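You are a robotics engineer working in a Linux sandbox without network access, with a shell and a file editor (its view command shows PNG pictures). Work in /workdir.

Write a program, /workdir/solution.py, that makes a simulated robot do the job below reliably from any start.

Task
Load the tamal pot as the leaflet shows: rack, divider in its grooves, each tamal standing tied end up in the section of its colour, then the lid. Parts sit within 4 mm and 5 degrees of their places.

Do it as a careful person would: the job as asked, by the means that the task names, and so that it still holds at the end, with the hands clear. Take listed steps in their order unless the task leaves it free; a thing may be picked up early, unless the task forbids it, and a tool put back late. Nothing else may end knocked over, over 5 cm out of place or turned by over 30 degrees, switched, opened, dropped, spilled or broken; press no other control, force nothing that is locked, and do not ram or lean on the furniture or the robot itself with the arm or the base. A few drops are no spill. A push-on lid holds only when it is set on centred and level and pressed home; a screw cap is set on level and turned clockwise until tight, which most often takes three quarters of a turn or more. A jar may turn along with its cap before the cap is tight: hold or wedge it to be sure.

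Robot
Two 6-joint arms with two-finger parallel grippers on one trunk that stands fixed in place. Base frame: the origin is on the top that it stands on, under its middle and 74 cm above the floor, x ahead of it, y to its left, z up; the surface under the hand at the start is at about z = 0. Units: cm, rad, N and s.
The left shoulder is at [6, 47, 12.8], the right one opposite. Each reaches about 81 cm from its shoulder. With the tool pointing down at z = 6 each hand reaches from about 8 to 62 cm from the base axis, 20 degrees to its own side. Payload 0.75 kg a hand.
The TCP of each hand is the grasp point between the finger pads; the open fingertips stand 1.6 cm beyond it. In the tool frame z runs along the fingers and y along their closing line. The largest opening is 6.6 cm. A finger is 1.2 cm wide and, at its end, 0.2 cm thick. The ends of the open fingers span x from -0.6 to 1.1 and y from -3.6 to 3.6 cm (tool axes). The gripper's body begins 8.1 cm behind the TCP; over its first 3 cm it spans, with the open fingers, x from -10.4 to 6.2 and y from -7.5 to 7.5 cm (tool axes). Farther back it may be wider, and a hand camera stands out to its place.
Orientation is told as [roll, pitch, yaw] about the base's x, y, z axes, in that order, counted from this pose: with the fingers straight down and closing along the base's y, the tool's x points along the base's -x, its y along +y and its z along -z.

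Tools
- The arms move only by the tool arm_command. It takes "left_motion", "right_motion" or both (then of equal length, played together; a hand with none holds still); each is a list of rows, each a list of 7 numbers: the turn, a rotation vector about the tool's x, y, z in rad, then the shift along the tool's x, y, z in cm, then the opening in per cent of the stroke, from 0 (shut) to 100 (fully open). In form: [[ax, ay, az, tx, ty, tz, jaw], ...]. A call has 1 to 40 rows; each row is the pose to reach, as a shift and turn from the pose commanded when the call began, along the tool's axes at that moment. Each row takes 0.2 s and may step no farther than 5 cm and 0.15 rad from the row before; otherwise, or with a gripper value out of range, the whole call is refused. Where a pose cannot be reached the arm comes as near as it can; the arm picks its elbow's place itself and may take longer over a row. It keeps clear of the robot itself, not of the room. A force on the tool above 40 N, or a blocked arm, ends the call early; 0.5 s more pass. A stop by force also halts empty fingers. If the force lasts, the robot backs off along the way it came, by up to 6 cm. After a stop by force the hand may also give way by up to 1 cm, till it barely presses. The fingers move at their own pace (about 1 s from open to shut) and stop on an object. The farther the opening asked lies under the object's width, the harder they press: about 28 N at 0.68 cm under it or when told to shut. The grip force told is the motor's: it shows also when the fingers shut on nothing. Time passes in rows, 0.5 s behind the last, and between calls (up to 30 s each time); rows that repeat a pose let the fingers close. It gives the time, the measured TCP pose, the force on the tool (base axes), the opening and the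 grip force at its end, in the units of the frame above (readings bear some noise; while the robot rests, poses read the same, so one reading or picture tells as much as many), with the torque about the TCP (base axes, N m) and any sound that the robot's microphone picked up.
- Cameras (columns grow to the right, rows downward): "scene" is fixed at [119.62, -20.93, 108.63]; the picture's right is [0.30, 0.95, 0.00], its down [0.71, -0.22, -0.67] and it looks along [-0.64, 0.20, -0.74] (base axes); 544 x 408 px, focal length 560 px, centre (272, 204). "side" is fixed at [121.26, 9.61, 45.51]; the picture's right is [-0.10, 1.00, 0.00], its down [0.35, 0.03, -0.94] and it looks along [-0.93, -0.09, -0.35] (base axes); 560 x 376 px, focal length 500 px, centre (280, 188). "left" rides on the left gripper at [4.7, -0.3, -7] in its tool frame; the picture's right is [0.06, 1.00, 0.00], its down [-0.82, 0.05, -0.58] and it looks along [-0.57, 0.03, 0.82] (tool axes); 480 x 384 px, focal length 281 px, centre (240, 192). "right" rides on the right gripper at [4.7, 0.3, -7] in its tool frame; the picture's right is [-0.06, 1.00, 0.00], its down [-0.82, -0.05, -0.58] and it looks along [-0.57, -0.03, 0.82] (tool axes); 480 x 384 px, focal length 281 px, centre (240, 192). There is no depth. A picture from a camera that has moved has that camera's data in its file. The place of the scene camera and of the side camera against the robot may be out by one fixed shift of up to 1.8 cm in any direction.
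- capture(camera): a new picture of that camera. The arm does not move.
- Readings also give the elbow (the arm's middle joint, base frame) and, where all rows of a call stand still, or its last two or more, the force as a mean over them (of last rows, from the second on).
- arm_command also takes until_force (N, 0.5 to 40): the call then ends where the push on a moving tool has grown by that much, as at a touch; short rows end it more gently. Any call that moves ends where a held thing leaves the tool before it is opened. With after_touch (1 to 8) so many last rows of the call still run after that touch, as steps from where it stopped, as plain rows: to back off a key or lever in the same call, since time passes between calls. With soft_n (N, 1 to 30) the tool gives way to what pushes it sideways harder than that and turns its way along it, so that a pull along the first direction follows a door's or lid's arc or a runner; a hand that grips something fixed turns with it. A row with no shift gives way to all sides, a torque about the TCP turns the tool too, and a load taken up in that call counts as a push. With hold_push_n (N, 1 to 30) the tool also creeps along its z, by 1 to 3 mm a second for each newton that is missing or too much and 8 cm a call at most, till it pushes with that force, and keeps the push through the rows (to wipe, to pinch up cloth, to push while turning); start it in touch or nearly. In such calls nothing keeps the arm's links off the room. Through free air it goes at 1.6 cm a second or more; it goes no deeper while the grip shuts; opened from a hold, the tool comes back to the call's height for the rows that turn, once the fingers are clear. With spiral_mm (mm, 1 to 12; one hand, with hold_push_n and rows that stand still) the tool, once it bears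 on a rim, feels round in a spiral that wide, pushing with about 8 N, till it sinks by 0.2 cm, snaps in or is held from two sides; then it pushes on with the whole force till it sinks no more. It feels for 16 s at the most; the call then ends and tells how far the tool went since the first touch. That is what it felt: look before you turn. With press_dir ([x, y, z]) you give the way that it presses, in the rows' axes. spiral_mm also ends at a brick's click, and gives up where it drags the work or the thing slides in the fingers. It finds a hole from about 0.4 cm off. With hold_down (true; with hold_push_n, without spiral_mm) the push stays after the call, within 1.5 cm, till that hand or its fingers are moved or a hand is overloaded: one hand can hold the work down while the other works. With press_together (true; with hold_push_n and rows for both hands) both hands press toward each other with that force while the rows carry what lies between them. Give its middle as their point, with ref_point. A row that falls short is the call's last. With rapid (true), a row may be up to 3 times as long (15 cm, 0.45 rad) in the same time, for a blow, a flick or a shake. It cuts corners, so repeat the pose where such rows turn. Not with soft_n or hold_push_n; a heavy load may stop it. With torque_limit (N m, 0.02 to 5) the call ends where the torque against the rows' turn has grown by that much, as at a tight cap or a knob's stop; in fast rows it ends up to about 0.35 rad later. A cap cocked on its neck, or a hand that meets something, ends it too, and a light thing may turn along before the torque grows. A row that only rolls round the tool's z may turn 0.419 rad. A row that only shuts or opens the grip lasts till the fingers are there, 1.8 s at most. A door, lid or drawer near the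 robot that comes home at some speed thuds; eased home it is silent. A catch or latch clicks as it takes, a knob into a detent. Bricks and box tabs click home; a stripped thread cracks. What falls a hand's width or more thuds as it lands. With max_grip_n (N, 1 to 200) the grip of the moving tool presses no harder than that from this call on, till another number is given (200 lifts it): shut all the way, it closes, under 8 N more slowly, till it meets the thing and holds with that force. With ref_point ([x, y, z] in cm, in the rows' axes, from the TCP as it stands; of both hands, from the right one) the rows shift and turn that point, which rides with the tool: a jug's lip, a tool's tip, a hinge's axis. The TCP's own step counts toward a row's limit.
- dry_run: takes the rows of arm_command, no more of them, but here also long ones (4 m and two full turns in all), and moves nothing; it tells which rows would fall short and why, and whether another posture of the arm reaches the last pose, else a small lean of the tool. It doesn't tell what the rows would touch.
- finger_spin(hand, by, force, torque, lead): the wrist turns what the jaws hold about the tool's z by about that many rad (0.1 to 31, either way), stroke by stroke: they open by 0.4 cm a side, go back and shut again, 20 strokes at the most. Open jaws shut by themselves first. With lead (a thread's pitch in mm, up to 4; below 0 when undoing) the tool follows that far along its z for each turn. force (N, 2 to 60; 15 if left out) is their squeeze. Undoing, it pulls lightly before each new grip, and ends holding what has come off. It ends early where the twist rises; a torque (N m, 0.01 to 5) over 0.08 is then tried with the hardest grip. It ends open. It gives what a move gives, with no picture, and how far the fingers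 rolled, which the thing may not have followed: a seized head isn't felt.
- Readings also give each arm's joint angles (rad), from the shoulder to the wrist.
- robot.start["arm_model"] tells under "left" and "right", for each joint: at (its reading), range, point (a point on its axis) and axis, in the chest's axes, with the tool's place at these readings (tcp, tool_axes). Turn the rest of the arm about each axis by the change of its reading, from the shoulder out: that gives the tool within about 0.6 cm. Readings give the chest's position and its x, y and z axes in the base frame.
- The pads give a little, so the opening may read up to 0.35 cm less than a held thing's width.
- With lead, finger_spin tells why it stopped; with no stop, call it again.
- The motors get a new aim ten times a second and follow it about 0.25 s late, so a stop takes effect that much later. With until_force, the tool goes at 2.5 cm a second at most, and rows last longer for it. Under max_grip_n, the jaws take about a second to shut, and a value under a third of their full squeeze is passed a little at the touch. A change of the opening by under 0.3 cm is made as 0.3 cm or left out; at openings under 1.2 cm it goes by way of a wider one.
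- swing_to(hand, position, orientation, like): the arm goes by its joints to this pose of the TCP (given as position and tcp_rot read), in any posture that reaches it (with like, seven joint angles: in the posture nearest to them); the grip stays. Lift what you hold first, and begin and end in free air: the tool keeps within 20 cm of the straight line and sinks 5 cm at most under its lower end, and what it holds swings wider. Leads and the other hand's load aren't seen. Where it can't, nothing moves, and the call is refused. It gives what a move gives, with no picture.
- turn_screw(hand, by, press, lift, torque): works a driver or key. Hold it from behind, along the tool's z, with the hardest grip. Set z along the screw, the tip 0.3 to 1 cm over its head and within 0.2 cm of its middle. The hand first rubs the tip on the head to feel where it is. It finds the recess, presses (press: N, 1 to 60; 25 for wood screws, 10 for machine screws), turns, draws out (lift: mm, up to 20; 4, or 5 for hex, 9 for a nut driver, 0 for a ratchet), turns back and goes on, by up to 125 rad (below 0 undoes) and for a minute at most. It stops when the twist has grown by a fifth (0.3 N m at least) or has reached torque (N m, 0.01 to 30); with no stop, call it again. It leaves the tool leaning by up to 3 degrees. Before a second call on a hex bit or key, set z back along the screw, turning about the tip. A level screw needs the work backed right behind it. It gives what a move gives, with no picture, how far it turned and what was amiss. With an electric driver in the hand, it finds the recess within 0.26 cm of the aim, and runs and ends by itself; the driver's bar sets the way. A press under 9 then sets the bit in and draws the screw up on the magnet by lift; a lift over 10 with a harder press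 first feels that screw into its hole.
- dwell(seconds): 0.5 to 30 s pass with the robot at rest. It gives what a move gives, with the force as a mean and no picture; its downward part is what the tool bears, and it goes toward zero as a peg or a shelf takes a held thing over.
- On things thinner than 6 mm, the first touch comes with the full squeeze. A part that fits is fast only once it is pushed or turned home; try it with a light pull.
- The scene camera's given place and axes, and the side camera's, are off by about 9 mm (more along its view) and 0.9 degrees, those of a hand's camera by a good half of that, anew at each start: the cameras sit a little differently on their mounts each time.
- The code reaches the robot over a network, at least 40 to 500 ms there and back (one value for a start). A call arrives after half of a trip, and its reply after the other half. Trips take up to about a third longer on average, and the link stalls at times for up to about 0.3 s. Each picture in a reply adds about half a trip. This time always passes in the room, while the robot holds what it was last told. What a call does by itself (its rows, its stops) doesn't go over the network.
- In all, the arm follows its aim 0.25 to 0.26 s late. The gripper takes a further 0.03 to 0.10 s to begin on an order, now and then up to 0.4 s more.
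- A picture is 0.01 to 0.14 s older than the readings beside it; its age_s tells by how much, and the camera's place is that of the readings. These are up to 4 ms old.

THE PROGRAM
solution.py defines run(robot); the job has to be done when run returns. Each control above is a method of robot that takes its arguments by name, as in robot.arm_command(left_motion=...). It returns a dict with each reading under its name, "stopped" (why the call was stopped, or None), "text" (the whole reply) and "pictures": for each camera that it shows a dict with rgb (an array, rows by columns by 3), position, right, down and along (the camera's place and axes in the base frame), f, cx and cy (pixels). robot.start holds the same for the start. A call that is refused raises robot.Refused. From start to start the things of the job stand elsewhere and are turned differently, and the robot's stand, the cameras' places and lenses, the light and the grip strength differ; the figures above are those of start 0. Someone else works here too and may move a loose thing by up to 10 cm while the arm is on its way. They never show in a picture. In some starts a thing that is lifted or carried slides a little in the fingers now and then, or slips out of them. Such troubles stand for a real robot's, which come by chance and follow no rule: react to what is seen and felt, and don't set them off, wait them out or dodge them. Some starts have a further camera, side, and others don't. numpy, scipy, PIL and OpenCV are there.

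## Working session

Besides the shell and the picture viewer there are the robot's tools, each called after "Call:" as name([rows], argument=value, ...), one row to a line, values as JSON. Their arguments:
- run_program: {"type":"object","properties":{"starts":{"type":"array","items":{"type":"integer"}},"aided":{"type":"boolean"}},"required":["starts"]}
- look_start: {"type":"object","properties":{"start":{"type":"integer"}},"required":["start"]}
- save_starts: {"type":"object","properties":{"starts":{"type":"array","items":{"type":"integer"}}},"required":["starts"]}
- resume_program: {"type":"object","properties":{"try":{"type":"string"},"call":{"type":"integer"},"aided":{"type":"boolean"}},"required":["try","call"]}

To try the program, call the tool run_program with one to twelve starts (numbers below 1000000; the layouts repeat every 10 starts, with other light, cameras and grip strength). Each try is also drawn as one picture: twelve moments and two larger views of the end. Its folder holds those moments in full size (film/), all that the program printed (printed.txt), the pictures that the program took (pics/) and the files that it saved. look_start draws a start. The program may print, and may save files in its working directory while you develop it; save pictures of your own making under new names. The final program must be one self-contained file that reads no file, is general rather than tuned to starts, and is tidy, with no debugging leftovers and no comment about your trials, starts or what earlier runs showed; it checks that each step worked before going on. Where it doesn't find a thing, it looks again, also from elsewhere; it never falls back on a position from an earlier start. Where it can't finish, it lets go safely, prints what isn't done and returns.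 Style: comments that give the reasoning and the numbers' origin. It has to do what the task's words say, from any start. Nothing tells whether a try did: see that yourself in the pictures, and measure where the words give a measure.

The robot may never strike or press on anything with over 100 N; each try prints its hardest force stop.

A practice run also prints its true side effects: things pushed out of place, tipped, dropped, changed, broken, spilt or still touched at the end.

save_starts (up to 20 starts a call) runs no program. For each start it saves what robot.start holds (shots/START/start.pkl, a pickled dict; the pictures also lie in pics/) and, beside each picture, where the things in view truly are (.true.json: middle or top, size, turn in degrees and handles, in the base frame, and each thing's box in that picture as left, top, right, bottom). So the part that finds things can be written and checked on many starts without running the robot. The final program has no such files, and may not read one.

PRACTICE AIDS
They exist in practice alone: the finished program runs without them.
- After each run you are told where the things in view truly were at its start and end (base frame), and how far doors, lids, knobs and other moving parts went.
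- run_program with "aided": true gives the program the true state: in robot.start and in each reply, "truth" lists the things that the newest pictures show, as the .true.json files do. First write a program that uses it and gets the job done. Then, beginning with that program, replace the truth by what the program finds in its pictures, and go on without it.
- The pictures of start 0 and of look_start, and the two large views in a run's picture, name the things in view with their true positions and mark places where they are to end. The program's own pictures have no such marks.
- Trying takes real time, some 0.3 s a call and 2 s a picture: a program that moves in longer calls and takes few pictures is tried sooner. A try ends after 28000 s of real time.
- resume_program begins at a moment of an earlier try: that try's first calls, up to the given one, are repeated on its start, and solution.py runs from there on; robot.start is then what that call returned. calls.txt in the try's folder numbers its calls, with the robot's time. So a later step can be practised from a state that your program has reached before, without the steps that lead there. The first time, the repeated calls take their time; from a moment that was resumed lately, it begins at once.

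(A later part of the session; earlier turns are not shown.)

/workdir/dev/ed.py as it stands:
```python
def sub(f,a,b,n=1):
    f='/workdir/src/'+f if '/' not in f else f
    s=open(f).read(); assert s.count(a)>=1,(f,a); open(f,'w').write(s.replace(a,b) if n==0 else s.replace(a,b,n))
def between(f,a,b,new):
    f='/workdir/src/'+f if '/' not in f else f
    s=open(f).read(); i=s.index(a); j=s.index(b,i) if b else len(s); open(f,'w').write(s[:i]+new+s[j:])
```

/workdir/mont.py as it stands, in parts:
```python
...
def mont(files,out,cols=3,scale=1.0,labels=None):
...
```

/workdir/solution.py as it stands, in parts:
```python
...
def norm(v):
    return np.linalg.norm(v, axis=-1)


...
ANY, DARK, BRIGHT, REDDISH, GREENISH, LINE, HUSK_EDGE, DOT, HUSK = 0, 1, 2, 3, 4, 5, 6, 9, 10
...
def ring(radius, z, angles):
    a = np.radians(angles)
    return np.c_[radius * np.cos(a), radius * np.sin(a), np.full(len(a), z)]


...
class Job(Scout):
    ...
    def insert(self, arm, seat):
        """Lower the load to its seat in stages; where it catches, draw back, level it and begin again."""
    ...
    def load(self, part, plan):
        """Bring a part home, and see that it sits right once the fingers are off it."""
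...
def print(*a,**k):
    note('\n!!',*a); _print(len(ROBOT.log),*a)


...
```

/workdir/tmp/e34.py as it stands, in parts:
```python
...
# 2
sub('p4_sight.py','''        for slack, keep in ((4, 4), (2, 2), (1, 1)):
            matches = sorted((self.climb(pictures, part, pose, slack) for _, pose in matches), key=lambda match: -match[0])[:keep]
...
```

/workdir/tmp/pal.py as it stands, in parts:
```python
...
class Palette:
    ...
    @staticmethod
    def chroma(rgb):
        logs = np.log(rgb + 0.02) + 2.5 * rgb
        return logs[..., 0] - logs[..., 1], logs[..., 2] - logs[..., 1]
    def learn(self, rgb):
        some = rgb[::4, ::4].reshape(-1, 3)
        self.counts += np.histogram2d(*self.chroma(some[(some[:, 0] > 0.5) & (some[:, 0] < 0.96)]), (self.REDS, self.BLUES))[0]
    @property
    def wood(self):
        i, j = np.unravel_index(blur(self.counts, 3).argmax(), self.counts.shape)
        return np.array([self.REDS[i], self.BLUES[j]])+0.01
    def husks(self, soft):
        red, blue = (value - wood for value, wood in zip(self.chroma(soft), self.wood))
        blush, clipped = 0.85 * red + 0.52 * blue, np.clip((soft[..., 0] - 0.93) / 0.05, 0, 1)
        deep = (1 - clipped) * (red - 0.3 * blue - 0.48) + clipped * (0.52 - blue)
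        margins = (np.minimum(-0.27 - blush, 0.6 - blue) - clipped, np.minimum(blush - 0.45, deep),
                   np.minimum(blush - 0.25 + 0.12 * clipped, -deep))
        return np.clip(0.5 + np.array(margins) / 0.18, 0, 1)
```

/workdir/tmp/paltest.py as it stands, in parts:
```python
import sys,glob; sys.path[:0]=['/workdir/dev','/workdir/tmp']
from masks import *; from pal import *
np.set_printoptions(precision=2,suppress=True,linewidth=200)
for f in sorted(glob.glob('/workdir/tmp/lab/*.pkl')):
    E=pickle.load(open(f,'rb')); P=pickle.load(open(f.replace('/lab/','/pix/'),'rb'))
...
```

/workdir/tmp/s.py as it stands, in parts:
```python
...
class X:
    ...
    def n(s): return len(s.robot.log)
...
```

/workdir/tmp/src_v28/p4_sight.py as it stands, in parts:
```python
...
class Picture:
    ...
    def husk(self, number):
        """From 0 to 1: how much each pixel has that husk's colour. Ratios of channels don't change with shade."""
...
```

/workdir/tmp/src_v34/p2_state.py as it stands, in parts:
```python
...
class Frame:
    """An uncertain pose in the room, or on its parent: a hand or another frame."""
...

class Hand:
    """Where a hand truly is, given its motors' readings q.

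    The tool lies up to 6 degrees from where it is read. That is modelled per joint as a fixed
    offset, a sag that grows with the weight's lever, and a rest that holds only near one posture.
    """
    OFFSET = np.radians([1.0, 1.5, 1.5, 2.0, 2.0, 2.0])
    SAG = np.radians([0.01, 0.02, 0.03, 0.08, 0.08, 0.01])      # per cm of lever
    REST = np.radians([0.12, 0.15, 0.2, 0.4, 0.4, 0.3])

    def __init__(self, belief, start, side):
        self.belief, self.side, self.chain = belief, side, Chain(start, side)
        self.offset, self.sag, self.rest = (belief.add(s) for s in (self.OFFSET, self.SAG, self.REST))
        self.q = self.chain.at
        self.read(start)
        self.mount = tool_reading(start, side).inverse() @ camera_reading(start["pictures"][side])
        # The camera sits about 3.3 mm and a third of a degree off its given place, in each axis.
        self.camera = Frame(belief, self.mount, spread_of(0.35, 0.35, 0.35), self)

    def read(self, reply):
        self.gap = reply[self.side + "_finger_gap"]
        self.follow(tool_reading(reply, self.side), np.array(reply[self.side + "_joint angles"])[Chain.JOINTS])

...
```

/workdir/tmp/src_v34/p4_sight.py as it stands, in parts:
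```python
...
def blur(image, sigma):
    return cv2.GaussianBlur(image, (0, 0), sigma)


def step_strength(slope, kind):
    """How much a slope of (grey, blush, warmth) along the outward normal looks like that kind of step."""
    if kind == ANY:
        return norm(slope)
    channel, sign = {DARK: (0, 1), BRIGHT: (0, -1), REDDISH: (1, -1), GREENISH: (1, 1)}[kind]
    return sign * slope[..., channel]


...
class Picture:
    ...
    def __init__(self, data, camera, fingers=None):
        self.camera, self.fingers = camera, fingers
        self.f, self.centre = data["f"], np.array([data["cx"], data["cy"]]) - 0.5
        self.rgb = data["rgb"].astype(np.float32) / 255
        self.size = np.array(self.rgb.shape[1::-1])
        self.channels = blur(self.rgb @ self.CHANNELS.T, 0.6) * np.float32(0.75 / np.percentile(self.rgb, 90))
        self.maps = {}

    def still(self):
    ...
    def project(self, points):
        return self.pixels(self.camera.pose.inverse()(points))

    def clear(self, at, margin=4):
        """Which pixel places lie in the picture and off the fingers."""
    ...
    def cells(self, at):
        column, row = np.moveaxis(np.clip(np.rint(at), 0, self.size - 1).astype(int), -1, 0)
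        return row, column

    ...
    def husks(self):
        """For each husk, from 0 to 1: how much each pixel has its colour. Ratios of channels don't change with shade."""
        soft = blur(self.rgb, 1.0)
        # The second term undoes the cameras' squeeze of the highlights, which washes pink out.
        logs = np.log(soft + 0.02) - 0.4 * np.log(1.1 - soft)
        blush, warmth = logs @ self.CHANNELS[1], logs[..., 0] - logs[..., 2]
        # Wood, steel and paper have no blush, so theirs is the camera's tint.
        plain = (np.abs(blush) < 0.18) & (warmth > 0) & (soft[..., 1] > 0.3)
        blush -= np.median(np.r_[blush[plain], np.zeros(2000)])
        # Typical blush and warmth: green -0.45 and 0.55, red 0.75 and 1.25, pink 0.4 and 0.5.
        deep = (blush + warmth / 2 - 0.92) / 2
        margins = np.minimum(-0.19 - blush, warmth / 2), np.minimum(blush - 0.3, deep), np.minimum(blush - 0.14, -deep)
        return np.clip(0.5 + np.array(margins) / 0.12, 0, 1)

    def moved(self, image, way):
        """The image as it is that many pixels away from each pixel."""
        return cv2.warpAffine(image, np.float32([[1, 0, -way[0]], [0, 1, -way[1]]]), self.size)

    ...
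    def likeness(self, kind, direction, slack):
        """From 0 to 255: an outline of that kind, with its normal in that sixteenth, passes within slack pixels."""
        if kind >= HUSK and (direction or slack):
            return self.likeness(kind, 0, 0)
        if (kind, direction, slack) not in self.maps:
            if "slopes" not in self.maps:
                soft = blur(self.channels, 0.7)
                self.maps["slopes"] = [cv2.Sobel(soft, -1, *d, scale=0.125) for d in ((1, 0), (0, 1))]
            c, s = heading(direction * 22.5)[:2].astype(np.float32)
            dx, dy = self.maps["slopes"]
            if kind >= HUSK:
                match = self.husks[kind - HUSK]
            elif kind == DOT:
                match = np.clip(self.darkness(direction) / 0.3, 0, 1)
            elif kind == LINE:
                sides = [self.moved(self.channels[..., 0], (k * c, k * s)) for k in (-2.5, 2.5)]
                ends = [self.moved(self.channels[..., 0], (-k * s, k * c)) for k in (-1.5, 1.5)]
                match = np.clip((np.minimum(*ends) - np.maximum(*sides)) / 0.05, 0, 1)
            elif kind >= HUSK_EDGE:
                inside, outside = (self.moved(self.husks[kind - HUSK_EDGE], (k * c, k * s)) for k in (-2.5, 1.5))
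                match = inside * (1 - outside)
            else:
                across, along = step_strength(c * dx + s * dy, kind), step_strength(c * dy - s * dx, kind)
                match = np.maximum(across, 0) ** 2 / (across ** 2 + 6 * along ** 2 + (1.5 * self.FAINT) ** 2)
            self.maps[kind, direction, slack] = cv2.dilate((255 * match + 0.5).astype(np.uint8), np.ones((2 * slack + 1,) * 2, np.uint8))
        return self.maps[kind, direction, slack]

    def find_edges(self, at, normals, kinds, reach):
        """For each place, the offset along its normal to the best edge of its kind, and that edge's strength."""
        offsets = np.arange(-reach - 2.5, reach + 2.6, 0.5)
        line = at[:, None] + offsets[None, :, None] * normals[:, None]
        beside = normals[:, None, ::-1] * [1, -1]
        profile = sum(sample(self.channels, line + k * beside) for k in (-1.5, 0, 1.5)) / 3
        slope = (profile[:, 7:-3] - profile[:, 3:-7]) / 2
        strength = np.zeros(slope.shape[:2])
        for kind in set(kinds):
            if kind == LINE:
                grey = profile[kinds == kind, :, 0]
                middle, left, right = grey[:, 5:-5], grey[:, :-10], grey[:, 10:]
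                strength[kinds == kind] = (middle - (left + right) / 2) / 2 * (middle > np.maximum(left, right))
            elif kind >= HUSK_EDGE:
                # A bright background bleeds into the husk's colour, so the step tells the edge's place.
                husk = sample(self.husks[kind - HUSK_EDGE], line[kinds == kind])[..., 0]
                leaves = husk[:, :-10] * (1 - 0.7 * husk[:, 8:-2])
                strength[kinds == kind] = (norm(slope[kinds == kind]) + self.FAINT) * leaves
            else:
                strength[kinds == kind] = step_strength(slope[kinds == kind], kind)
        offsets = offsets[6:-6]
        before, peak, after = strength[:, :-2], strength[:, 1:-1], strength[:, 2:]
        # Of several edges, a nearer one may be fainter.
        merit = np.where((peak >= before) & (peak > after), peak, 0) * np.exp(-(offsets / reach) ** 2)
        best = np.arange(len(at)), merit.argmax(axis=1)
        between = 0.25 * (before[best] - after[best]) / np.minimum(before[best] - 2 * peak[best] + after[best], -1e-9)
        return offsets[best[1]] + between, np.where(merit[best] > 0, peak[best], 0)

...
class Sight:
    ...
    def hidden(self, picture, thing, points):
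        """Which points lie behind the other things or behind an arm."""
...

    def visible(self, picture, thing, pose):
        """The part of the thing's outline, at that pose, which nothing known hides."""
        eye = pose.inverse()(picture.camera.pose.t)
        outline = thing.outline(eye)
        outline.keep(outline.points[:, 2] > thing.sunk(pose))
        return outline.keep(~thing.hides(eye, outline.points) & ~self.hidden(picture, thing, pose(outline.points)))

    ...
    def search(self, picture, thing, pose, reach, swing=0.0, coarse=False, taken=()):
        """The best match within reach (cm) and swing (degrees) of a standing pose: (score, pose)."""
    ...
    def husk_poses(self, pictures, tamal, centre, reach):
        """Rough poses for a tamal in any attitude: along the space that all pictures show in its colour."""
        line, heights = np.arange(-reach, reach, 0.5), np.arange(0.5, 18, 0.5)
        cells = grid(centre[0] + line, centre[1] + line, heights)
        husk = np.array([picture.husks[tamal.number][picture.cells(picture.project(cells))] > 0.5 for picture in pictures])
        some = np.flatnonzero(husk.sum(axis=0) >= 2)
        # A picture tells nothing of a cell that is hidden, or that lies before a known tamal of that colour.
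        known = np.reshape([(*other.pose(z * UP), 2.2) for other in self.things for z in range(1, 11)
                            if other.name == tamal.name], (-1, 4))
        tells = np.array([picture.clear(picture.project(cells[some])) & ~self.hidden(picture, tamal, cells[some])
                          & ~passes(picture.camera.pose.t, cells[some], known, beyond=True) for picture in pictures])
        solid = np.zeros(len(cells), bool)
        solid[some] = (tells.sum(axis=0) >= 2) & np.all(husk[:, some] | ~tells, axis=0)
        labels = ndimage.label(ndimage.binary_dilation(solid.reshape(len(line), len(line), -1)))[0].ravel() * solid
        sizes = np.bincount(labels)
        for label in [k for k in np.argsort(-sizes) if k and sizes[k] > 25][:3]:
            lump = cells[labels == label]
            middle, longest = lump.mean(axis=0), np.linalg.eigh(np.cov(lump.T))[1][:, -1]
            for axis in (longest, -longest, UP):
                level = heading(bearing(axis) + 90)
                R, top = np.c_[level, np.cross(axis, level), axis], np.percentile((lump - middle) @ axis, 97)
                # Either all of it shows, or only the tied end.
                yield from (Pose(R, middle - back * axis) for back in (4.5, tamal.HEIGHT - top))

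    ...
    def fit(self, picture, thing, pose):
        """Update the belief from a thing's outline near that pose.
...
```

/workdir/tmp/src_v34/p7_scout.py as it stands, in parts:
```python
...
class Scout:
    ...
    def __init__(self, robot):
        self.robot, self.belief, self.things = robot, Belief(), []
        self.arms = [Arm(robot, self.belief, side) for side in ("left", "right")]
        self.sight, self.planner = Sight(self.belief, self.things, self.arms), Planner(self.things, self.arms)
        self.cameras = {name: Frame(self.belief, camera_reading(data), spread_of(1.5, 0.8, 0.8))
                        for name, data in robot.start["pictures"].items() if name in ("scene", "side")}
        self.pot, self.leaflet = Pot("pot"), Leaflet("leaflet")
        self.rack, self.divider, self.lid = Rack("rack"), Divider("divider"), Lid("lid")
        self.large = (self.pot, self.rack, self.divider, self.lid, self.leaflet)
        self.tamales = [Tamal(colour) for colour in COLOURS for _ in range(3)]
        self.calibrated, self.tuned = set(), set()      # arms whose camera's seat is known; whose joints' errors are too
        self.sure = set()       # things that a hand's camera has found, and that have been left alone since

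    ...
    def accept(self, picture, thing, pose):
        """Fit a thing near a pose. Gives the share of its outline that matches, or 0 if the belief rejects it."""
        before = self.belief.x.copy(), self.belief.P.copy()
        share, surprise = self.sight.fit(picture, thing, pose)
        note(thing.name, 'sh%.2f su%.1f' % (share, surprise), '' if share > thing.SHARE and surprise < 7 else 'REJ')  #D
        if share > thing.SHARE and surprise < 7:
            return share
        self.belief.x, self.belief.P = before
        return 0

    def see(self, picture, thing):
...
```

```bash
cd /workdir && cat > tmp/e35.py <<'EOF'
import sys; sys.path.insert(0,'/workdir/dev')
from ed import *
sub('p2_state.py','''class Hand:
''','''def chroma(rgb):
    """Red and blue against green, with the cameras' tone curve undone, so that shade changes neither."""
    logs = np.log(rgb + 0.02) + 2.5 * rgb
    return logs[..., 0] - logs[..., 1], logs[..., 2] - logs[..., 1]


class Camera(Frame):
    """Each has a colour cast of its own. The board's wood, the commonest warm colour, is the yardstick for it."""
    REDS, BLUES = np.arange(0.2, 1.1, 0.02), np.arange(-1.4, -0.55, 0.02)       # the wood's chroma under any cast
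    counts = 0

    def wood(self, rgb):
        """The wood's chroma in this picture and all before it; dark and clipped pixels don't count."""
        some = rgb[::4, ::4].reshape(-1, 3)
        self.counts += np.histogram2d(*chroma(some[(some[:, 0] > 0.5) & (some[:, 0] < 0.96)]), (self.REDS, self.BLUES))[0]
        i, j = np.unravel_index(blur(self.counts, 3).argmax(), self.counts.shape)
        return self.REDS[i], self.BLUES[j]


class Hand:
''')
sub('p2_state.py','self.camera = Frame(','self.camera = Camera(')
sub('p7_scout.py','{name: Frame(','{name: Camera(')
sub('p4_sight.py','''        self.maps = {}
''','''        self.wood, self.maps = camera.wood(self.rgb), {}
''')
between('p4_sight.py','''        """For each husk, from 0 to 1''','''    def moved(''','''        """For each husk, from 0 to 1: how surely each pixel has its colour, and how well it may have it.

        Counted from the wood's, the chroma is about (-0.7, -0.1) for green, (1.25, 0.35) for red,
        (0.3, 0.7) for pink, (-0.4, 0.7) for steel and paper, and (-1.0, 1.1) for the table.
        """
        soft = blur(self.rgb, 1.0)
        red, blue = (value - np.float32(wood) for value, wood in zip(chroma(soft), self.wood))
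        blush = 0.85 * red + 0.52 * blue
        # Where the red channel clips, the blue one still tells red from pink; in full glare pink turns white.
        clipped = np.clip((soft[..., 0] - 0.93) / 0.05, 0, 1)
        deep = (1 - clipped) * (red - 0.3 * blue - 0.44) + clipped * (0.52 - blue)
        margins = [[np.minimum(-0.27 - blush, 0.6 - blue) - clipped] * 2, [np.minimum(blush - 0.45, deep)] * 2,
                   [np.minimum(blush - 0.25 + allowance * clipped, -deep) for allowance in (0.12, 0.5)]]
        return [np.clip(0.5 + np.dstack(pair) / 0.18, 0, 1) for pair in margins]

''')
sub('p4_sight.py','match = self.husks[kind - HUSK]\n','match = self.husks[kind - HUSK][..., 1]\n')
sub('p4_sight.py','match = inside * (1 - outside)\n','match = (inside * (1 - outside)).max(axis=-1)\n')
sub('p4_sight.py','''line[kinds == kind])[..., 0]
                leaves = husk[:, :-10] * (1 - 0.7 * husk[:, 8:-2])''','''line[kinds == kind])
                leaves = (husk[:, :-10] * (1 - 0.7 * husk[:, 8:-2])).max(axis=-1)''')
sub('p4_sight.py','''        husk = np.array([picture.husks[tamal.number][picture.cells(picture.project(cells))] > 0.5 for picture in pictures])
        some = np.flatnonzero(husk.sum(axis=0) >= 2)
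''','''        husk = np.array([picture.husks[tamal.number][picture.cells(picture.project(cells))] > 0.5 for picture in pictures])
        some = np.flatnonzero(husk[..., 0].sum(axis=0) >= 2)
''')
sub('p4_sight.py','np.all(husk[:, some] | ~tells, axis=0)','np.all(husk[:, some, 1] | ~tells, axis=0)')
EOF
python3 tmp/e35.py && ./final.sh && cp solution.py tmp/new.py && cat > tmp/cmp.py <<'EOF'
"""old against new: search scores and fit shares of the tamales in stored pictures"""
import sys,glob,pickle,numpy as np,collections
np.set_printoptions(precision=2,suppress=True,linewidth=220)
def env(f):
    G={}; exec(open(f).read(),G); return G
ENV=[env(f) for f in sys.argv[1].split(',')]
class Fing:
    def solids(s): return []
def pics(G,E):
    cams={}
    for e in E:
        B=G['Belief'](); C=G.get('Camera',G['Frame']); cam=C(B,G['Pose'](e['R'],e['t']),np.full(6,1e-4))
        if e['cam'] in cams and hasattr(cam,'counts'): cam.counts=cams[e['cam']].counts
        cams[e['cam']]=cam
        p=G['Picture'](dict(f=e['f'],cx=e['centre'][0]+.5,cy=e['centre'][1]+.5,rgb=e['rgb']),cam)
        h,w=e['rgb'].shape[:2]; p.maps['clear']=np.unpackbits(e['clear'])[:h*w].reshape(h,w)>0; p.fingers=Fing()
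        things=[]
        for name,R,t,par in e['things']:
            th=G['Tamal'](name.split()[0]) if 'tamal' in name else G[name.capitalize()](name)
            th.frame=G['Frame'](B,G['Pose'](R,t),G['spread_of'](0.2,1,1)); th.par=par
            if par: th.sunk=lambda pose:-np.inf
            things.append(th)
        yield e,p,G['Sight'](B,things,[]),things
def rows(G,E):
    out=[]
    for k,(e,p,S,things) in enumerate(pics(G,E)):
        if not e['surveyed'] or e['cam']=='scene' or e['n']%2: continue
        for th in things:
            if 'tamal' not in th.name or np.linalg.norm(th.pose.t-e['t'])>(24 if th.par!='hand' else 45): continue
            o=S.visible(p,th,th.pose)
            if len(o.points)<30 or p.clear(p.project(th.pose(o.points))).sum()<30: continue
            sc,pose=S.search(p,th,th.pose,0.3); b=S.belief; x,P=b.x.copy(),b.P.copy(); t0=th.pose(np.array([0,0,7.]))
            sh,su=S.fit(p,th,pose); d=np.linalg.norm(th.pose(np.array([0,0,7.]))-t0); b.x,b.P=x,P
            out.append((e['n'],th.number,{'':0,'hand':1,'pot':2}[th.par],sc,sh,d))
    return np.array(out)
if __name__=='__main__':
  for name in sys.argv[2:]:
    E=pickle.load(open(f'/workdir/tmp/lab/{name}.pkl','rb')); R=[rows(G,E) for G in ENV]
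    for w,wn in enumerate(('tray','hand','pot')):
        print(name,wn.ljust(4),' | '.join('GRP'[c]+' '+' > '.join('%.2f/%.2f/%.2f'%tuple(np.median(r[(r[:,1]==c)&(r[:,2]==w),3:],0)) if ((r[:,1]==c)&(r[:,2]==w)).any() else '-' for r in R) for c in range(3)),flush=True)
EOF
export OPENBLAS_NUM_THREADS=1; echo 034_start14 034_start19 034_start18 029_start36 029_start3 033_start10 | xargs -n3 -P2 python3 tmp/cmp.py tmp/final_v30.py,tmp/new.py
```

```text
029_start36 tray G 0.69/0.86/0.02 > 0.64/0.84/0.02 | R 0.61/0.78/0.13 > 0.64/0.79/0.14 | P 0.59/0.81/0.20 > 0.59/0.80/0.21
029_start36 hand G 0.68/0.81/0.09 > 0.69/0.80/0.11 | R 0.68/0.86/0.15 > 0.69/0.86/0.17 | P 0.71/0.83/0.03 > 0.69/0.83/0.02
029_start36 pot  G 0.49/0.77/0.15 > 0.47/0.79/0.15 | R 0.51/0.66/0.20 > 0.49/0.69/0.14 | P 0.35/0.78/0.17 > 0.35/0.76/0.14
034_start14 tray G 0.68/0.81/0.07 > 0.65/0.80/0.08 | R 0.64/0.74/0.16 > 0.62/0.77/0.17 | P 0.38/0.65/0.17 > 0.58/0.77/0.19
034_start14 hand G 0.67/0.85/0.11 > 0.68/0.78/0.11 | R 0.69/0.82/0.07 > 0.67/0.78/0.03 | P 0.36/0.37/0.21 > 0.41/0.41/0.24
034_start14 pot  G 0.41/0.76/0.12 > 0.42/0.83/0.11 | R 0.45/0.71/0.10 > 0.37/0.55/0.12 | P 0.36/0.68/0.19 > 0.36/0.61/0.12
029_start3 tray G 0.73/0.88/0.04 > 0.68/0.88/0.04 | R 0.66/0.79/0.11 > 0.66/0.83/0.11 | P 0.58/0.80/0.13 > 0.60/0.80/0.13
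029_start3 hand G 0.67/0.80/0.11 > 0.67/0.81/0.08 | R 0.70/0.80/0.14 > 0.72/0.81/0.16 | P 0.60/0.79/0.06 > 0.68/0.77/0.05
029_start3 pot  G 0.41/0.82/0.19 > 0.40/0.85/0.19 | R 0.54/0.78/0.12 > 0.46/0.70/0.14 | P 0.38/0.82/0.13 > 0.38/0.84/0.11
034_start19 tray G 0.62/0.80/0.05 > 0.67/0.73/0.10 | R 0.70/0.78/0.14 > 0.70/0.78/0.14 | P 0.13/0.38/0.39 > 0.02/0.20/0.39
034_start19 hand G 0.66/0.71/0.11 > 0.64/0.72/0.08 | R 0.70/0.76/0.13 > 0.72/0.78/0.16 | P - > -
034_start19 pot  G - > - | R - > - | P - > -
033_start10 tray G 0.71/0.90/0.02 > 0.71/0.89/0.02 | R 0.61/0.82/0.07 > 0.60/0.82/0.07 | P 0.65/0.84/0.15 > 0.65/0.85/0.14
033_start10 hand G 0.70/0.84/0.07 > 0.70/0.84/0.08 | R 0.70/0.78/0.05 > 0.65/0.70/0.10 | P 0.71/0.80/0.04 > 0.73/0.84/0.03
033_start10 pot  G 0.45/0.76/0.12 > 0.40/0.76/0.12 | R 0.45/0.76/0.12 > 0.38/0.50/0.18 | P 0.38/0.86/0.15 > 0.43/0.86/0.13
034_start18 tray G 0.61/0.81/0.05 > 0.62/0.78/0.05 | R 0.58/0.74/0.13 > 0.58/0.73/0.12 | P 0.36/0.80/0.20 > 0.56/0.81/0.15
034_start18 hand G 0.62/0.71/0.06 > 0.62/0.75/0.16 | R 0.69/0.79/0.16 > 0.64/0.68/0.20 | P 0.47/0.75/0.11 > 0.61/0.75/0.20
034_start18 pot  G 0.40/0.68/0.11 > 0.40/0.69/0.12 | R 0.48/0.73/0.11 > 0.33/0.54/0.13 | P 0.42/0.78/0.20 > 0.50/0.83/0.18
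```

```bash
cd /workdir && cat > tmp/mapview.py <<'EOF'
import sys; args=sys.argv[1:]; sys.argv=['','tmp/final_v30.py,tmp/new.py']; sys.path[:0]=['/workdir/tmp','/workdir']
from cmp import *; from mont import mont; import cv2
ims=[];labs=[]
for a in args:
    name,*ns=a.split(':'); E=pickle.load(open(f'/workdir/tmp/lab/{name}.pkl','rb'))
    for (e,p0,_,_),(_,p1,S,things) in zip(pics(ENV[0],E),pics(ENV[1],E)):
        if str(e['n']) not in ns: continue
        im=e['rgb'][...,::-1].copy()
        for th in things:
            if 'tamal' in th.name:
                for q in p1.project(th.pose(np.array([[0,0,0],[0,0,5],[0,0,10.]]))): cv2.circle(im,tuple(np.clip(q,-999,999).astype(int)),2,[(0,255,0),(0,0,255),(255,0,0)][th.number],-1)
        h=p0.husks; n=p1.husks
        ims+=[im,(np.dstack([h[2],h[0],h[1]])*255).astype(np.uint8),(np.dstack([n[2].mean(-1),n[0][...,0],n[1][...,0]])*255).astype(np.uint8)]; labs+=[f'{name} {e["n"]}','old','new']
mont(ims,'/workdir/tmp/m.png',6,0.667,labs)
EOF
python3 - <<'EOF'
import pickle
for r in ('034_start18','033_start10','034_start19'):
    E=pickle.load(open(f'/workdir/tmp/lab/{r}.pkl','rb'))
    print(r,[(e['n'],e['cam'][0]) for e in E if sum(t[0]=='red tamal' and t[3]=='pot' for t in e['things'])==2][:8])
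EOF
```

```text
034_start18 [(309, 'r'), (310, 'l'), (311, 's'), (313, 'r'), (315, 'l'), (318, 'l'), (322, 'l'), (324, 'r')]
033_start10 [(237, 'r'), (238, 'l'), (239, 's'), (241, 'r'), (243, 'l'), (246, 'l'), (249, 'l'), (251, 'r')]
034_start19 [(336, 'r'), (337, 'l'), (338, 's'), (340, 'r'), (342, 'l'), (345, 'l'), (350, 'l'), (352, 'r')]
```

```bash
cd /workdir && OPENBLAS_NUM_THREADS=1 python3 tmp/mapview.py 034_start18:309:310 033_start10:237:238 034_start19:366:406:342:337 034_start14:390:575
```

```text
(no output)
```

View /workdir/tmp/m.png

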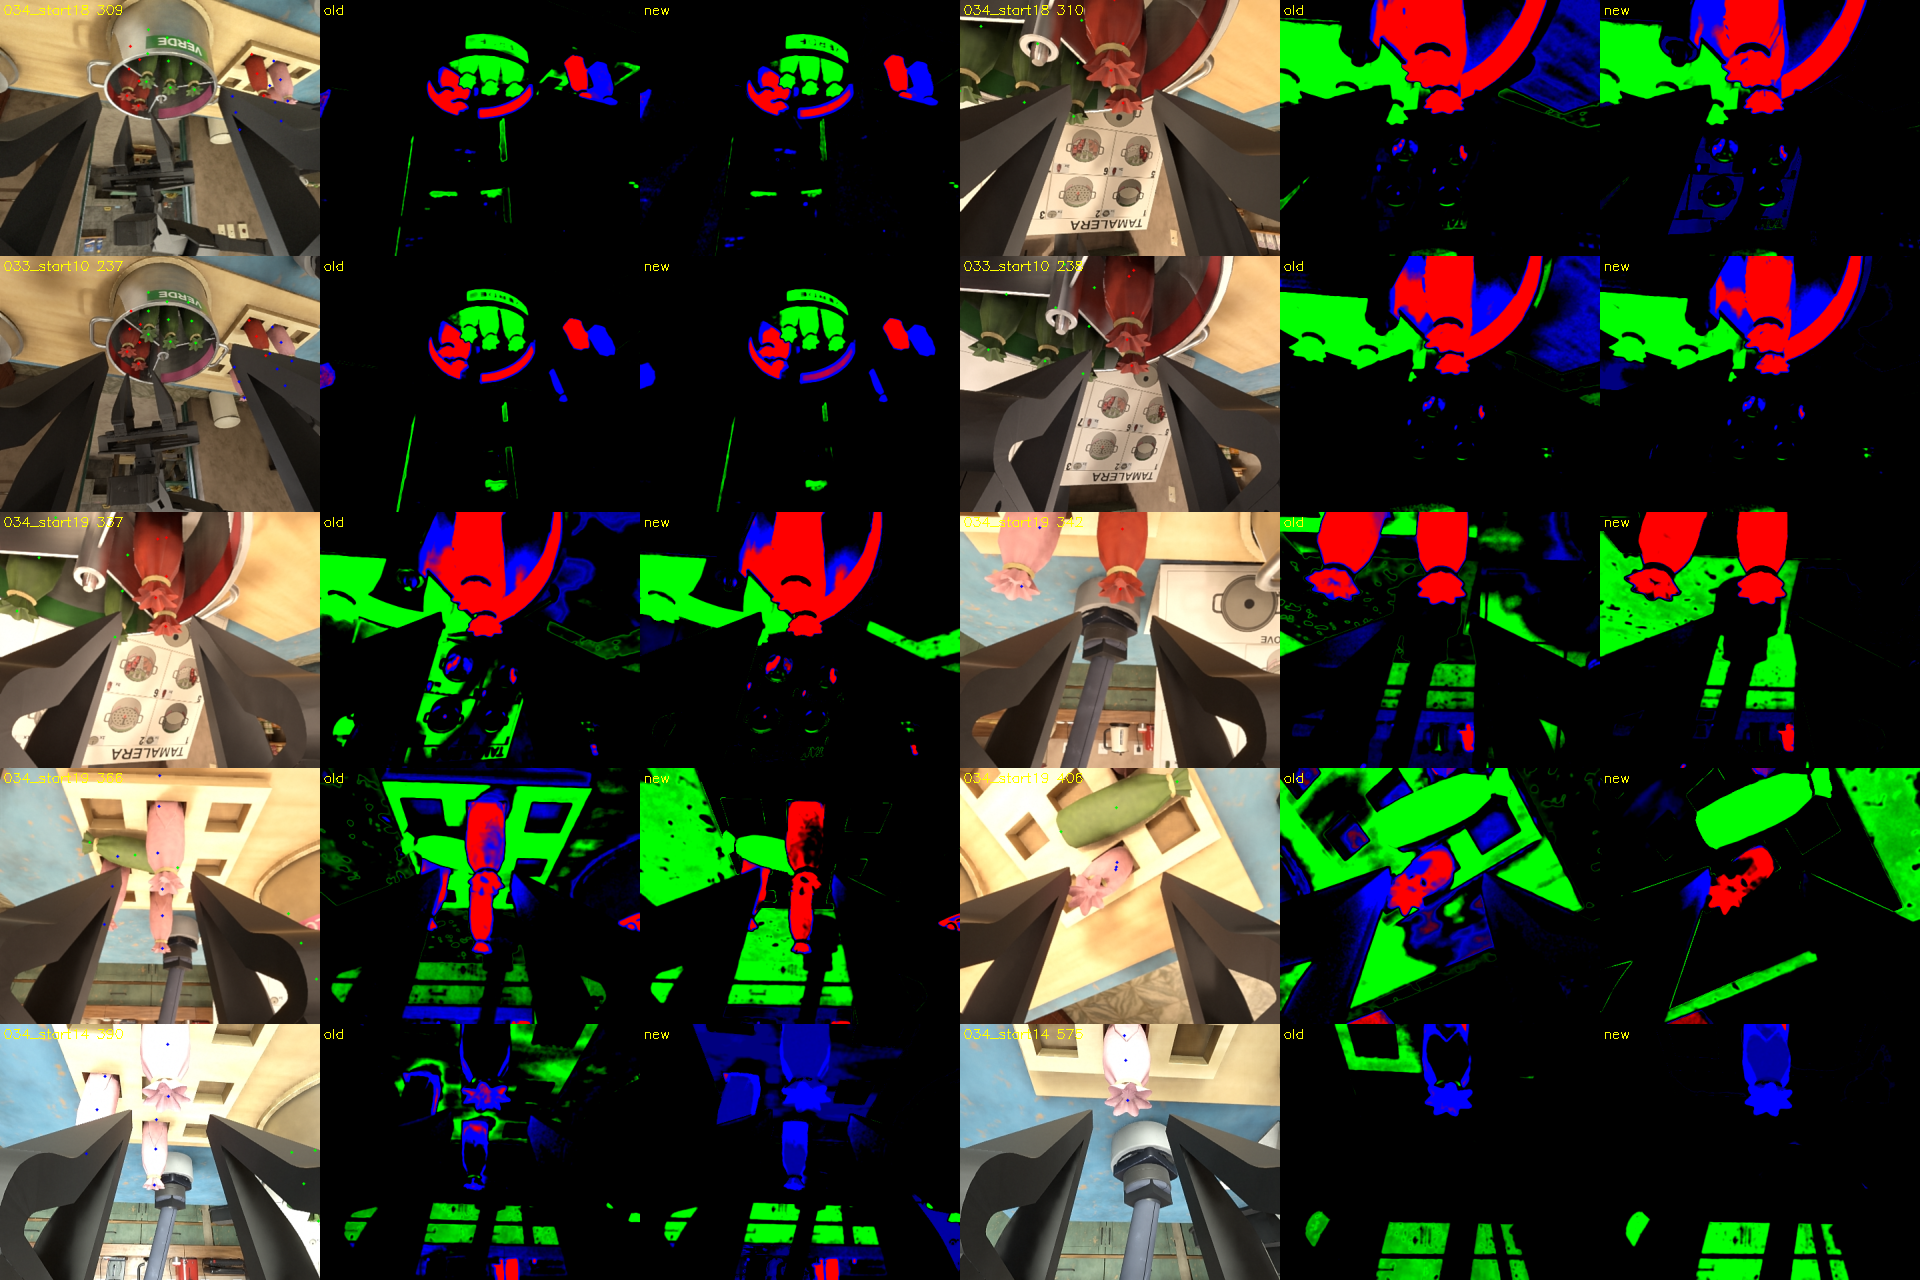

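```bash
cd /workdir && cat > tmp/woodtrace.py <<'EOF'
import sys; names=sys.argv[1:]; sys.argv=['','tmp/new.py']; sys.path[:0]=['/workdir/tmp','/workdir']
from cmp import *; from mont import mont; import cv2
G=ENV[0]; ims=[];labs=[]
for name in names:
    E=pickle.load(open(f'/workdir/tmp/lab/{name}.pkl','rb'))
    for c in('left','right','scene'):
        cam=G['Camera'](G['Belief'](),G['Pose'](),np.ones(6)); w=[]
        for e in E:
            if e['cam']==c: w.append(cam.wood(e['rgb'].astype(np.float32)/255))
        w=np.array(w); print(name,c,w.min(0),w.max(0),w[-1])
        H=G['blur'](cam.counts,1).T[::-1]; ims.append(cv2.applyColorMap(cv2.resize((255*(H/H.max())**.5).astype(np.uint8),None,fx=5,fy=5),cv2.COLORMAP_JET)); labs.append(name[4:]+' '+c)
mont(ims,'tmp/m.png',9,1,labs)
EOF
OPENBLAS_NUM_THREADS=1 python3 tmp/woodtrace.py 034_start19 034_start18 034_start14 029_start36 029_start31 034_start15
```

```text
034_start19 left [ 0.5  -1.12] [ 0.86 -0.58] [ 0.82 -1.08]
034_start19 right [ 0.62 -0.94] [ 0.68 -0.86] [ 0.68 -0.94]
034_start19 scene [ 0.58 -0.98] [ 0.58 -0.96] [ 0.58 -0.98]
034_start18 left [ 0.74 -1.1 ] [ 0.78 -1.06] [ 0.78 -1.1 ]
034_start18 right [ 0.44 -1.02] [ 0.5  -0.96] [ 0.46 -1.  ]
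034_start18 scene [ 0.54 -0.96] [ 0.54 -0.94] [ 0.54 -0.96]
034_start14 left [ 0.4  -0.86] [ 0.42 -0.82] [ 0.42 -0.86]
034_start14 right [ 0.46 -0.82] [ 0.48 -0.78] [ 0.48 -0.8 ]
034_start14 scene [ 0.56 -0.78] [ 0.58 -0.76] [ 0.58 -0.78]
029_start36 left [ 0.36 -0.8 ] [ 0.36 -0.74] [ 0.36 -0.8 ]
029_start36 right [ 0.48 -0.9 ] [ 0.5  -0.86] [ 0.48 -0.88]
029_start36 scene [ 0.78 -1.  ] [ 0.8  -0.96] [ 0.8 -1. ]
029_start31 left [ 0.54 -1.06] [ 0.62 -1.04] [ 0.54 -1.06]
029_start31 right [ 0.66 -1.04] [ 0.7  -1.02] [ 0.68 -1.04]
029_start31 scene [ 0.26 -0.58] [ 0.26 -0.58] [ 0.26 -0.58]
034_start15 left [ 0.5  -0.96] [ 0.56 -0.94] [ 0.5  -0.94]
034_start15 right [ 0.36 -1.1 ] [ 0.6  -0.58] [ 0.56 -1.1 ]
034_start15 scene [ 0.2  -0.58] [ 0.2  -0.58] [ 0.2  -0.58]
```

View /workdir/tmp/m.png

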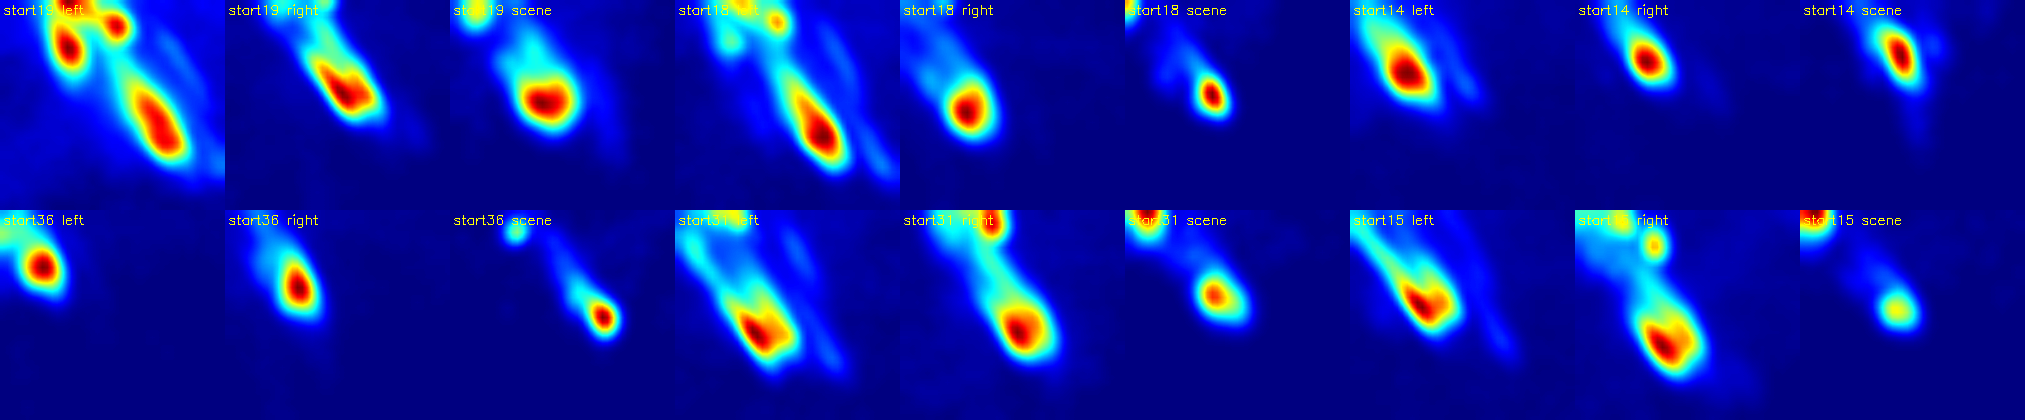

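```bash
cd /workdir && cat > tmp/ringtest.py <<'EOF'
import sys,glob; sys.argv=['','tmp/new.py']; sys.path[:0]=['/workdir/tmp','/workdir']
from cmp import *
G=ENV[0]
pts=np.vstack([G['ring'](r,0,np.arange(0,360,4)) for r in np.arange(9.5,14,0.5)])
for f in sorted(glob.glob('/workdir/tmp/lab/*.pkl')):
    E=pickle.load(open(f,'rb')); P=pickle.load(open(f.replace('/lab/','/pix/'),'rb')); got={'left':[],'right':[],'scene':[]}
    for e,p,S,things in pics(G,E[:22]):
        pot=[t for t in things if t.name=='pot'][0]; w=pot.pose(pts); at=p.project(w)
        ok=p.clear(at)&~S.hidden(p,None,w); v=G['blur'](p.rgb,1.0)[p.cells(at[ok])]
        got[e['cam']].append(v[(v[:,0]<0.96)&(v[:,0]>0.3)])
    s=f[17:-4]
    for c,cam in enumerate(('left','right')):
        q=P[P[:,1]==c]; v=q[:,4:]/255; ok=(q[:,2]==4)&(v.max(1)<0.97)&(v.max(1)>0.4); true=np.median(G['chroma'](v[ok]),1)
        v=np.vstack(got[cam][:3]); s+=f' | {cam} n={len(v)} err {np.median(G["chroma"](v),1)-true}'
    v=got['scene'][0]; print(s,'| scene',len(v),np.median(G["chroma"](v),1))
EOF
OPENBLAS_NUM_THREADS=1 python3 tmp/ringtest.py
```

```text
029_start3 | left n=940 err [-0.    0.01] | right n=817 err [-0.02  0.08] | scene 477 [ 0.44 -0.73]
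029_start30 | left n=988 err [0.02 0.02] | right n=900 err [-0.02  0.07] | scene 525 [ 0.5  -0.86]
029_start31 | left n=924 err [0.01 0.04] | right n=853 err [-0.05  0.06] | scene 543 [ 0.56 -0.87]
029_start32 | left n=970 err [0.02 0.02] | right n=846 err [-0.03  0.09] | scene 495 [ 0.59 -0.8 ]
029_start35 | left n=945 err [-0.01  0.  ] | right n=723 err [-0.01  0.06] | scene 547 [ 0.55 -0.87]
029_start36 | left n=1081 err [0.01 0.02] | right n=965 err [-0.02  0.05] | scene 316 [ 0.71 -0.87]
029_start38 | left n=1183 err [0.   0.03] | right n=1067 err [0.01 0.  ] | scene 535 [ 0.59 -0.89]
033_start10 | left n=1162 err [-0.01  0.05] | right n=1045 err [-0.05  0.07] | scene 523 [ 0.69 -0.85]
033_start16 | left n=1036 err [-0.02  0.09] | right n=844 err [-0.01  0.04] | scene 536 [ 0.47 -0.75]
033_start7 | left n=1005 err [0.   0.02] | right n=1048 err [-0.04  0.06] | scene 548 [ 0.61 -0.91]
034_start11 | left n=863 err [0.01 0.05] | right n=1138 err [-0.    0.01] | scene 487 [ 0.56 -0.84]
034_start12 | left n=811 err [-0.03  0.05] | right n=1051 err [-0.03  0.07] | scene 532 [ 0.46 -0.65]
034_start14 | left n=888 err [-0.02  0.02] | right n=930 err [-0.02  0.05] | scene 516 [ 0.58 -0.78]
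034_start15 | left n=864 err [0.01 0.02] | right n=959 err [-0.01  0.04] | scene 548 [ 0.57 -0.91]
034_start18 | left n=763 err [-0.06  0.11] | right n=1124 err [-0.03  0.05] | scene 549 [ 0.52 -0.9 ]
034_start19 | left n=654 err [-0.02  0.02] | right n=972 err [-0.06  0.08] | scene 552 [ 0.59 -0.93]
```

```bash
cd /workdir && cat > tmp/e36.py <<'EOF'
import sys; sys.path.insert(0,'/workdir/dev')
from ed import *
between('p2_state.py','def chroma(rgb):','class Hand:','''class Camera(Frame):
    """Each has a colour cast of its own, for which the board's wood is the yardstick."""
    wood = np.tile([0.55, -0.85], (10, 1))      # samples of its chroma; at first, the usual one


''')
sub('p4_sight.py','''def step_strength(''','''def chroma(rgb):
    """Red and blue against green, with the cameras' tone curve undone, so that shade changes neither."""
    logs = np.log(rgb + 0.02) + 2.5 * rgb
    return logs[..., ::2] - logs[..., 1:2]


def step_strength(''')
sub('p4_sight.py','camera.wood(self.rgb), {}','np.median(camera.wood, axis=0).astype(np.float32), {}')
between('p4_sight.py','''        Counted from the wood's''','''    def moved(''','''        Counted from the wood's, the chroma is about (-0.7, -0.15) for green, (1.25, 0.3) for red,
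        (0.35, 0.65) for pink, (-0.4, 0.65) for steel and paper, and (-1.0, 1.0) for the table.
        """
        soft = blur(self.rgb, 1.0)
        red, blue = np.moveaxis(chroma(soft) - self.wood, -1, 0)
        blush = 0.85 * red + 0.52 * blue
        # Where the red channel clips, the blue one still tells red from pink; in full glare pink turns white.
        clipped = np.clip((soft[..., 0] - 0.93) / 0.05, 0, 1)
        deep = (1 - clipped) * (red - 0.3 * blue - 0.47) + clipped * (0.47 - blue)
        margins = ([np.minimum(-0.27 - blush, 0.55 - blue) - clipped] * 2,
                   [np.minimum(blush - 0.45, deep + doubt) for doubt in (0, 0.15)],
                   [np.minimum(blush - 0.25 + glare * clipped, -deep) for glare in (0.12, 0.5)])
        return [np.clip(0.5 + np.dstack(pair) / 0.18, 0, 1) for pair in margins]

''')
sub('p4_sight.py','''    def visible(self''','''    def sample_wood(self, picture, pot):
        """Learn the camera's cast from the board round the pot, where it is neither dark nor clipped."""
        points = pot.pose(np.vstack([ring(radius, 0, np.arange(0, 360, 6)) for radius in (10, 11, 12, 13)]))
        at = picture.project(points)
        rgb = picture.rgb[picture.cells(at)]
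        good = picture.clear(at) & ~self.hidden(picture, None, points) & (rgb[:, 0] > 0.3) & (rgb[:, 0] < 0.96)
        picture.camera.wood = np.vstack([picture.camera.wood, chroma(rgb[good])])

    def visible(self''')
sub('p7_scout.py','''        if share > thing.SHARE and surprise < 7:
            return share
''','''        if share > thing.SHARE and surprise < 7:
            if thing is self.pot:
                self.sight.sample_wood(picture, thing)
            return share
''')
EOF
python3 tmp/e36.py && ./final.sh && cp solution.py tmp/new.py && python3 - <<'EOF'
s=open('/workdir/tmp/cmp.py').read()
s=s.replace("if e['cam'] in cams and hasattr(cam,'counts'): cam.counts=cams[e['cam']].counts","if e['cam'] in cams and hasattr(cam,'wood'): cam.wood=cams[e['cam']].wood")
s=s.replace("        yield e,p,G['Sight'](B,things,[]),things","        S=G['Sight'](B,things,[])\n        if hasattr(S,'sample_wood'): S.sample_wood(p,[t for t in things if t.name=='pot'][0])\n        yield e,p,S,things")
open('/workdir/tmp/cmp.py','w').write(s)
EOF
export OPENBLAS_NUM_THREADS=1; echo 034_start14 034_start19 034_start18 029_start36 029_start3 033_start10 | xargs -n3 -P2 python3 tmp/cmp.py tmp/final_v30.py,tmp/new.py;  python3 tmp/mapview.py 034_start18:309:310 033_start10:237:238 034_start19:366:406:342:337 034_start14:390:575
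```

```text
029_start36 tray G 0.69/0.86/0.02 > 0.66/0.86/0.01 | R 0.61/0.78/0.13 > 0.64/0.78/0.13 | P 0.59/0.81/0.20 > 0.60/0.81/0.20
029_start36 hand G 0.68/0.81/0.09 > 0.70/0.80/0.11 | R 0.68/0.86/0.15 > 0.70/0.88/0.17 | P 0.71/0.83/0.03 > 0.69/0.85/0.03
029_start36 pot  G 0.49/0.77/0.15 > 0.47/0.79/0.15 | R 0.51/0.66/0.20 > 0.56/0.71/0.20 | P 0.35/0.78/0.17 > 0.36/0.77/0.14
034_start14 tray G 0.68/0.81/0.07 > 0.66/0.81/0.07 | R 0.64/0.74/0.16 > 0.65/0.77/0.17 | P 0.38/0.65/0.17 > 0.59/0.72/0.18
034_start14 hand G 0.67/0.85/0.11 > 0.68/0.78/0.10 | R 0.69/0.82/0.07 > 0.67/0.80/0.04 | P 0.36/0.37/0.21 > 0.42/0.47/0.22
034_start14 pot  G 0.41/0.76/0.12 > 0.39/0.83/0.11 | R 0.45/0.71/0.10 > 0.44/0.68/0.09 | P 0.36/0.68/0.19 > 0.35/0.61/0.13
029_start3 tray G 0.73/0.88/0.04 > 0.67/0.88/0.04 | R 0.66/0.79/0.11 > 0.66/0.83/0.11 | P 0.58/0.80/0.13 > 0.61/0.80/0.13
029_start3 hand G 0.67/0.80/0.11 > 0.67/0.81/0.08 | R 0.70/0.80/0.14 > 0.72/0.82/0.16 | P 0.60/0.79/0.06 > 0.68/0.78/0.05
029_start3 pot  G 0.41/0.82/0.19 > 0.40/0.85/0.19 | R 0.54/0.78/0.12 > 0.53/0.67/0.10 | P 0.38/0.82/0.13 > 0.38/0.84/0.11
034_start19 tray G 0.62/0.80/0.05 > 0.65/0.73/0.10 | R 0.70/0.78/0.14 > 0.70/0.78/0.14 | P 0.13/0.38/0.39 > 0.18/0.51/0.37
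034_start19 hand G 0.66/0.71/0.11 > 0.62/0.74/0.08 | R 0.70/0.76/0.13 > 0.72/0.78/0.17 | P - > -
034_start19 pot  G - > - | R - > - | P - > -
033_start10 tray G 0.71/0.90/0.02 > 0.69/0.90/0.02 | R 0.61/0.82/0.07 > 0.62/0.83/0.07 | P 0.65/0.84/0.15 > 0.65/0.85/0.13
033_start10 hand G 0.70/0.84/0.07 > 0.67/0.85/0.08 | R 0.70/0.78/0.05 > 0.69/0.78/0.08 | P 0.71/0.80/0.04 > 0.73/0.84/0.04
033_start10 pot  G 0.45/0.76/0.12 > 0.40/0.77/0.12 | R 0.45/0.76/0.12 > 0.47/0.68/0.20 | P 0.38/0.86/0.15 > 0.44/0.85/0.13
034_start18 tray G 0.61/0.81/0.05 > 0.59/0.82/0.05 | R 0.58/0.74/0.13 > 0.59/0.74/0.12 | P 0.36/0.80/0.20 > 0.56/0.79/0.18
034_start18 hand G 0.62/0.71/0.06 > 0.62/0.76/0.17 | R 0.69/0.79/0.16 > 0.68/0.74/0.15 | P 0.47/0.75/0.11 > 0.62/0.73/0.19
034_start18 pot  G 0.40/0.68/0.11 > 0.35/0.69/0.12 | R 0.48/0.73/0.11 > 0.47/0.64/0.10 | P 0.42/0.78/0.20 > 0.50/0.81/0.18
```

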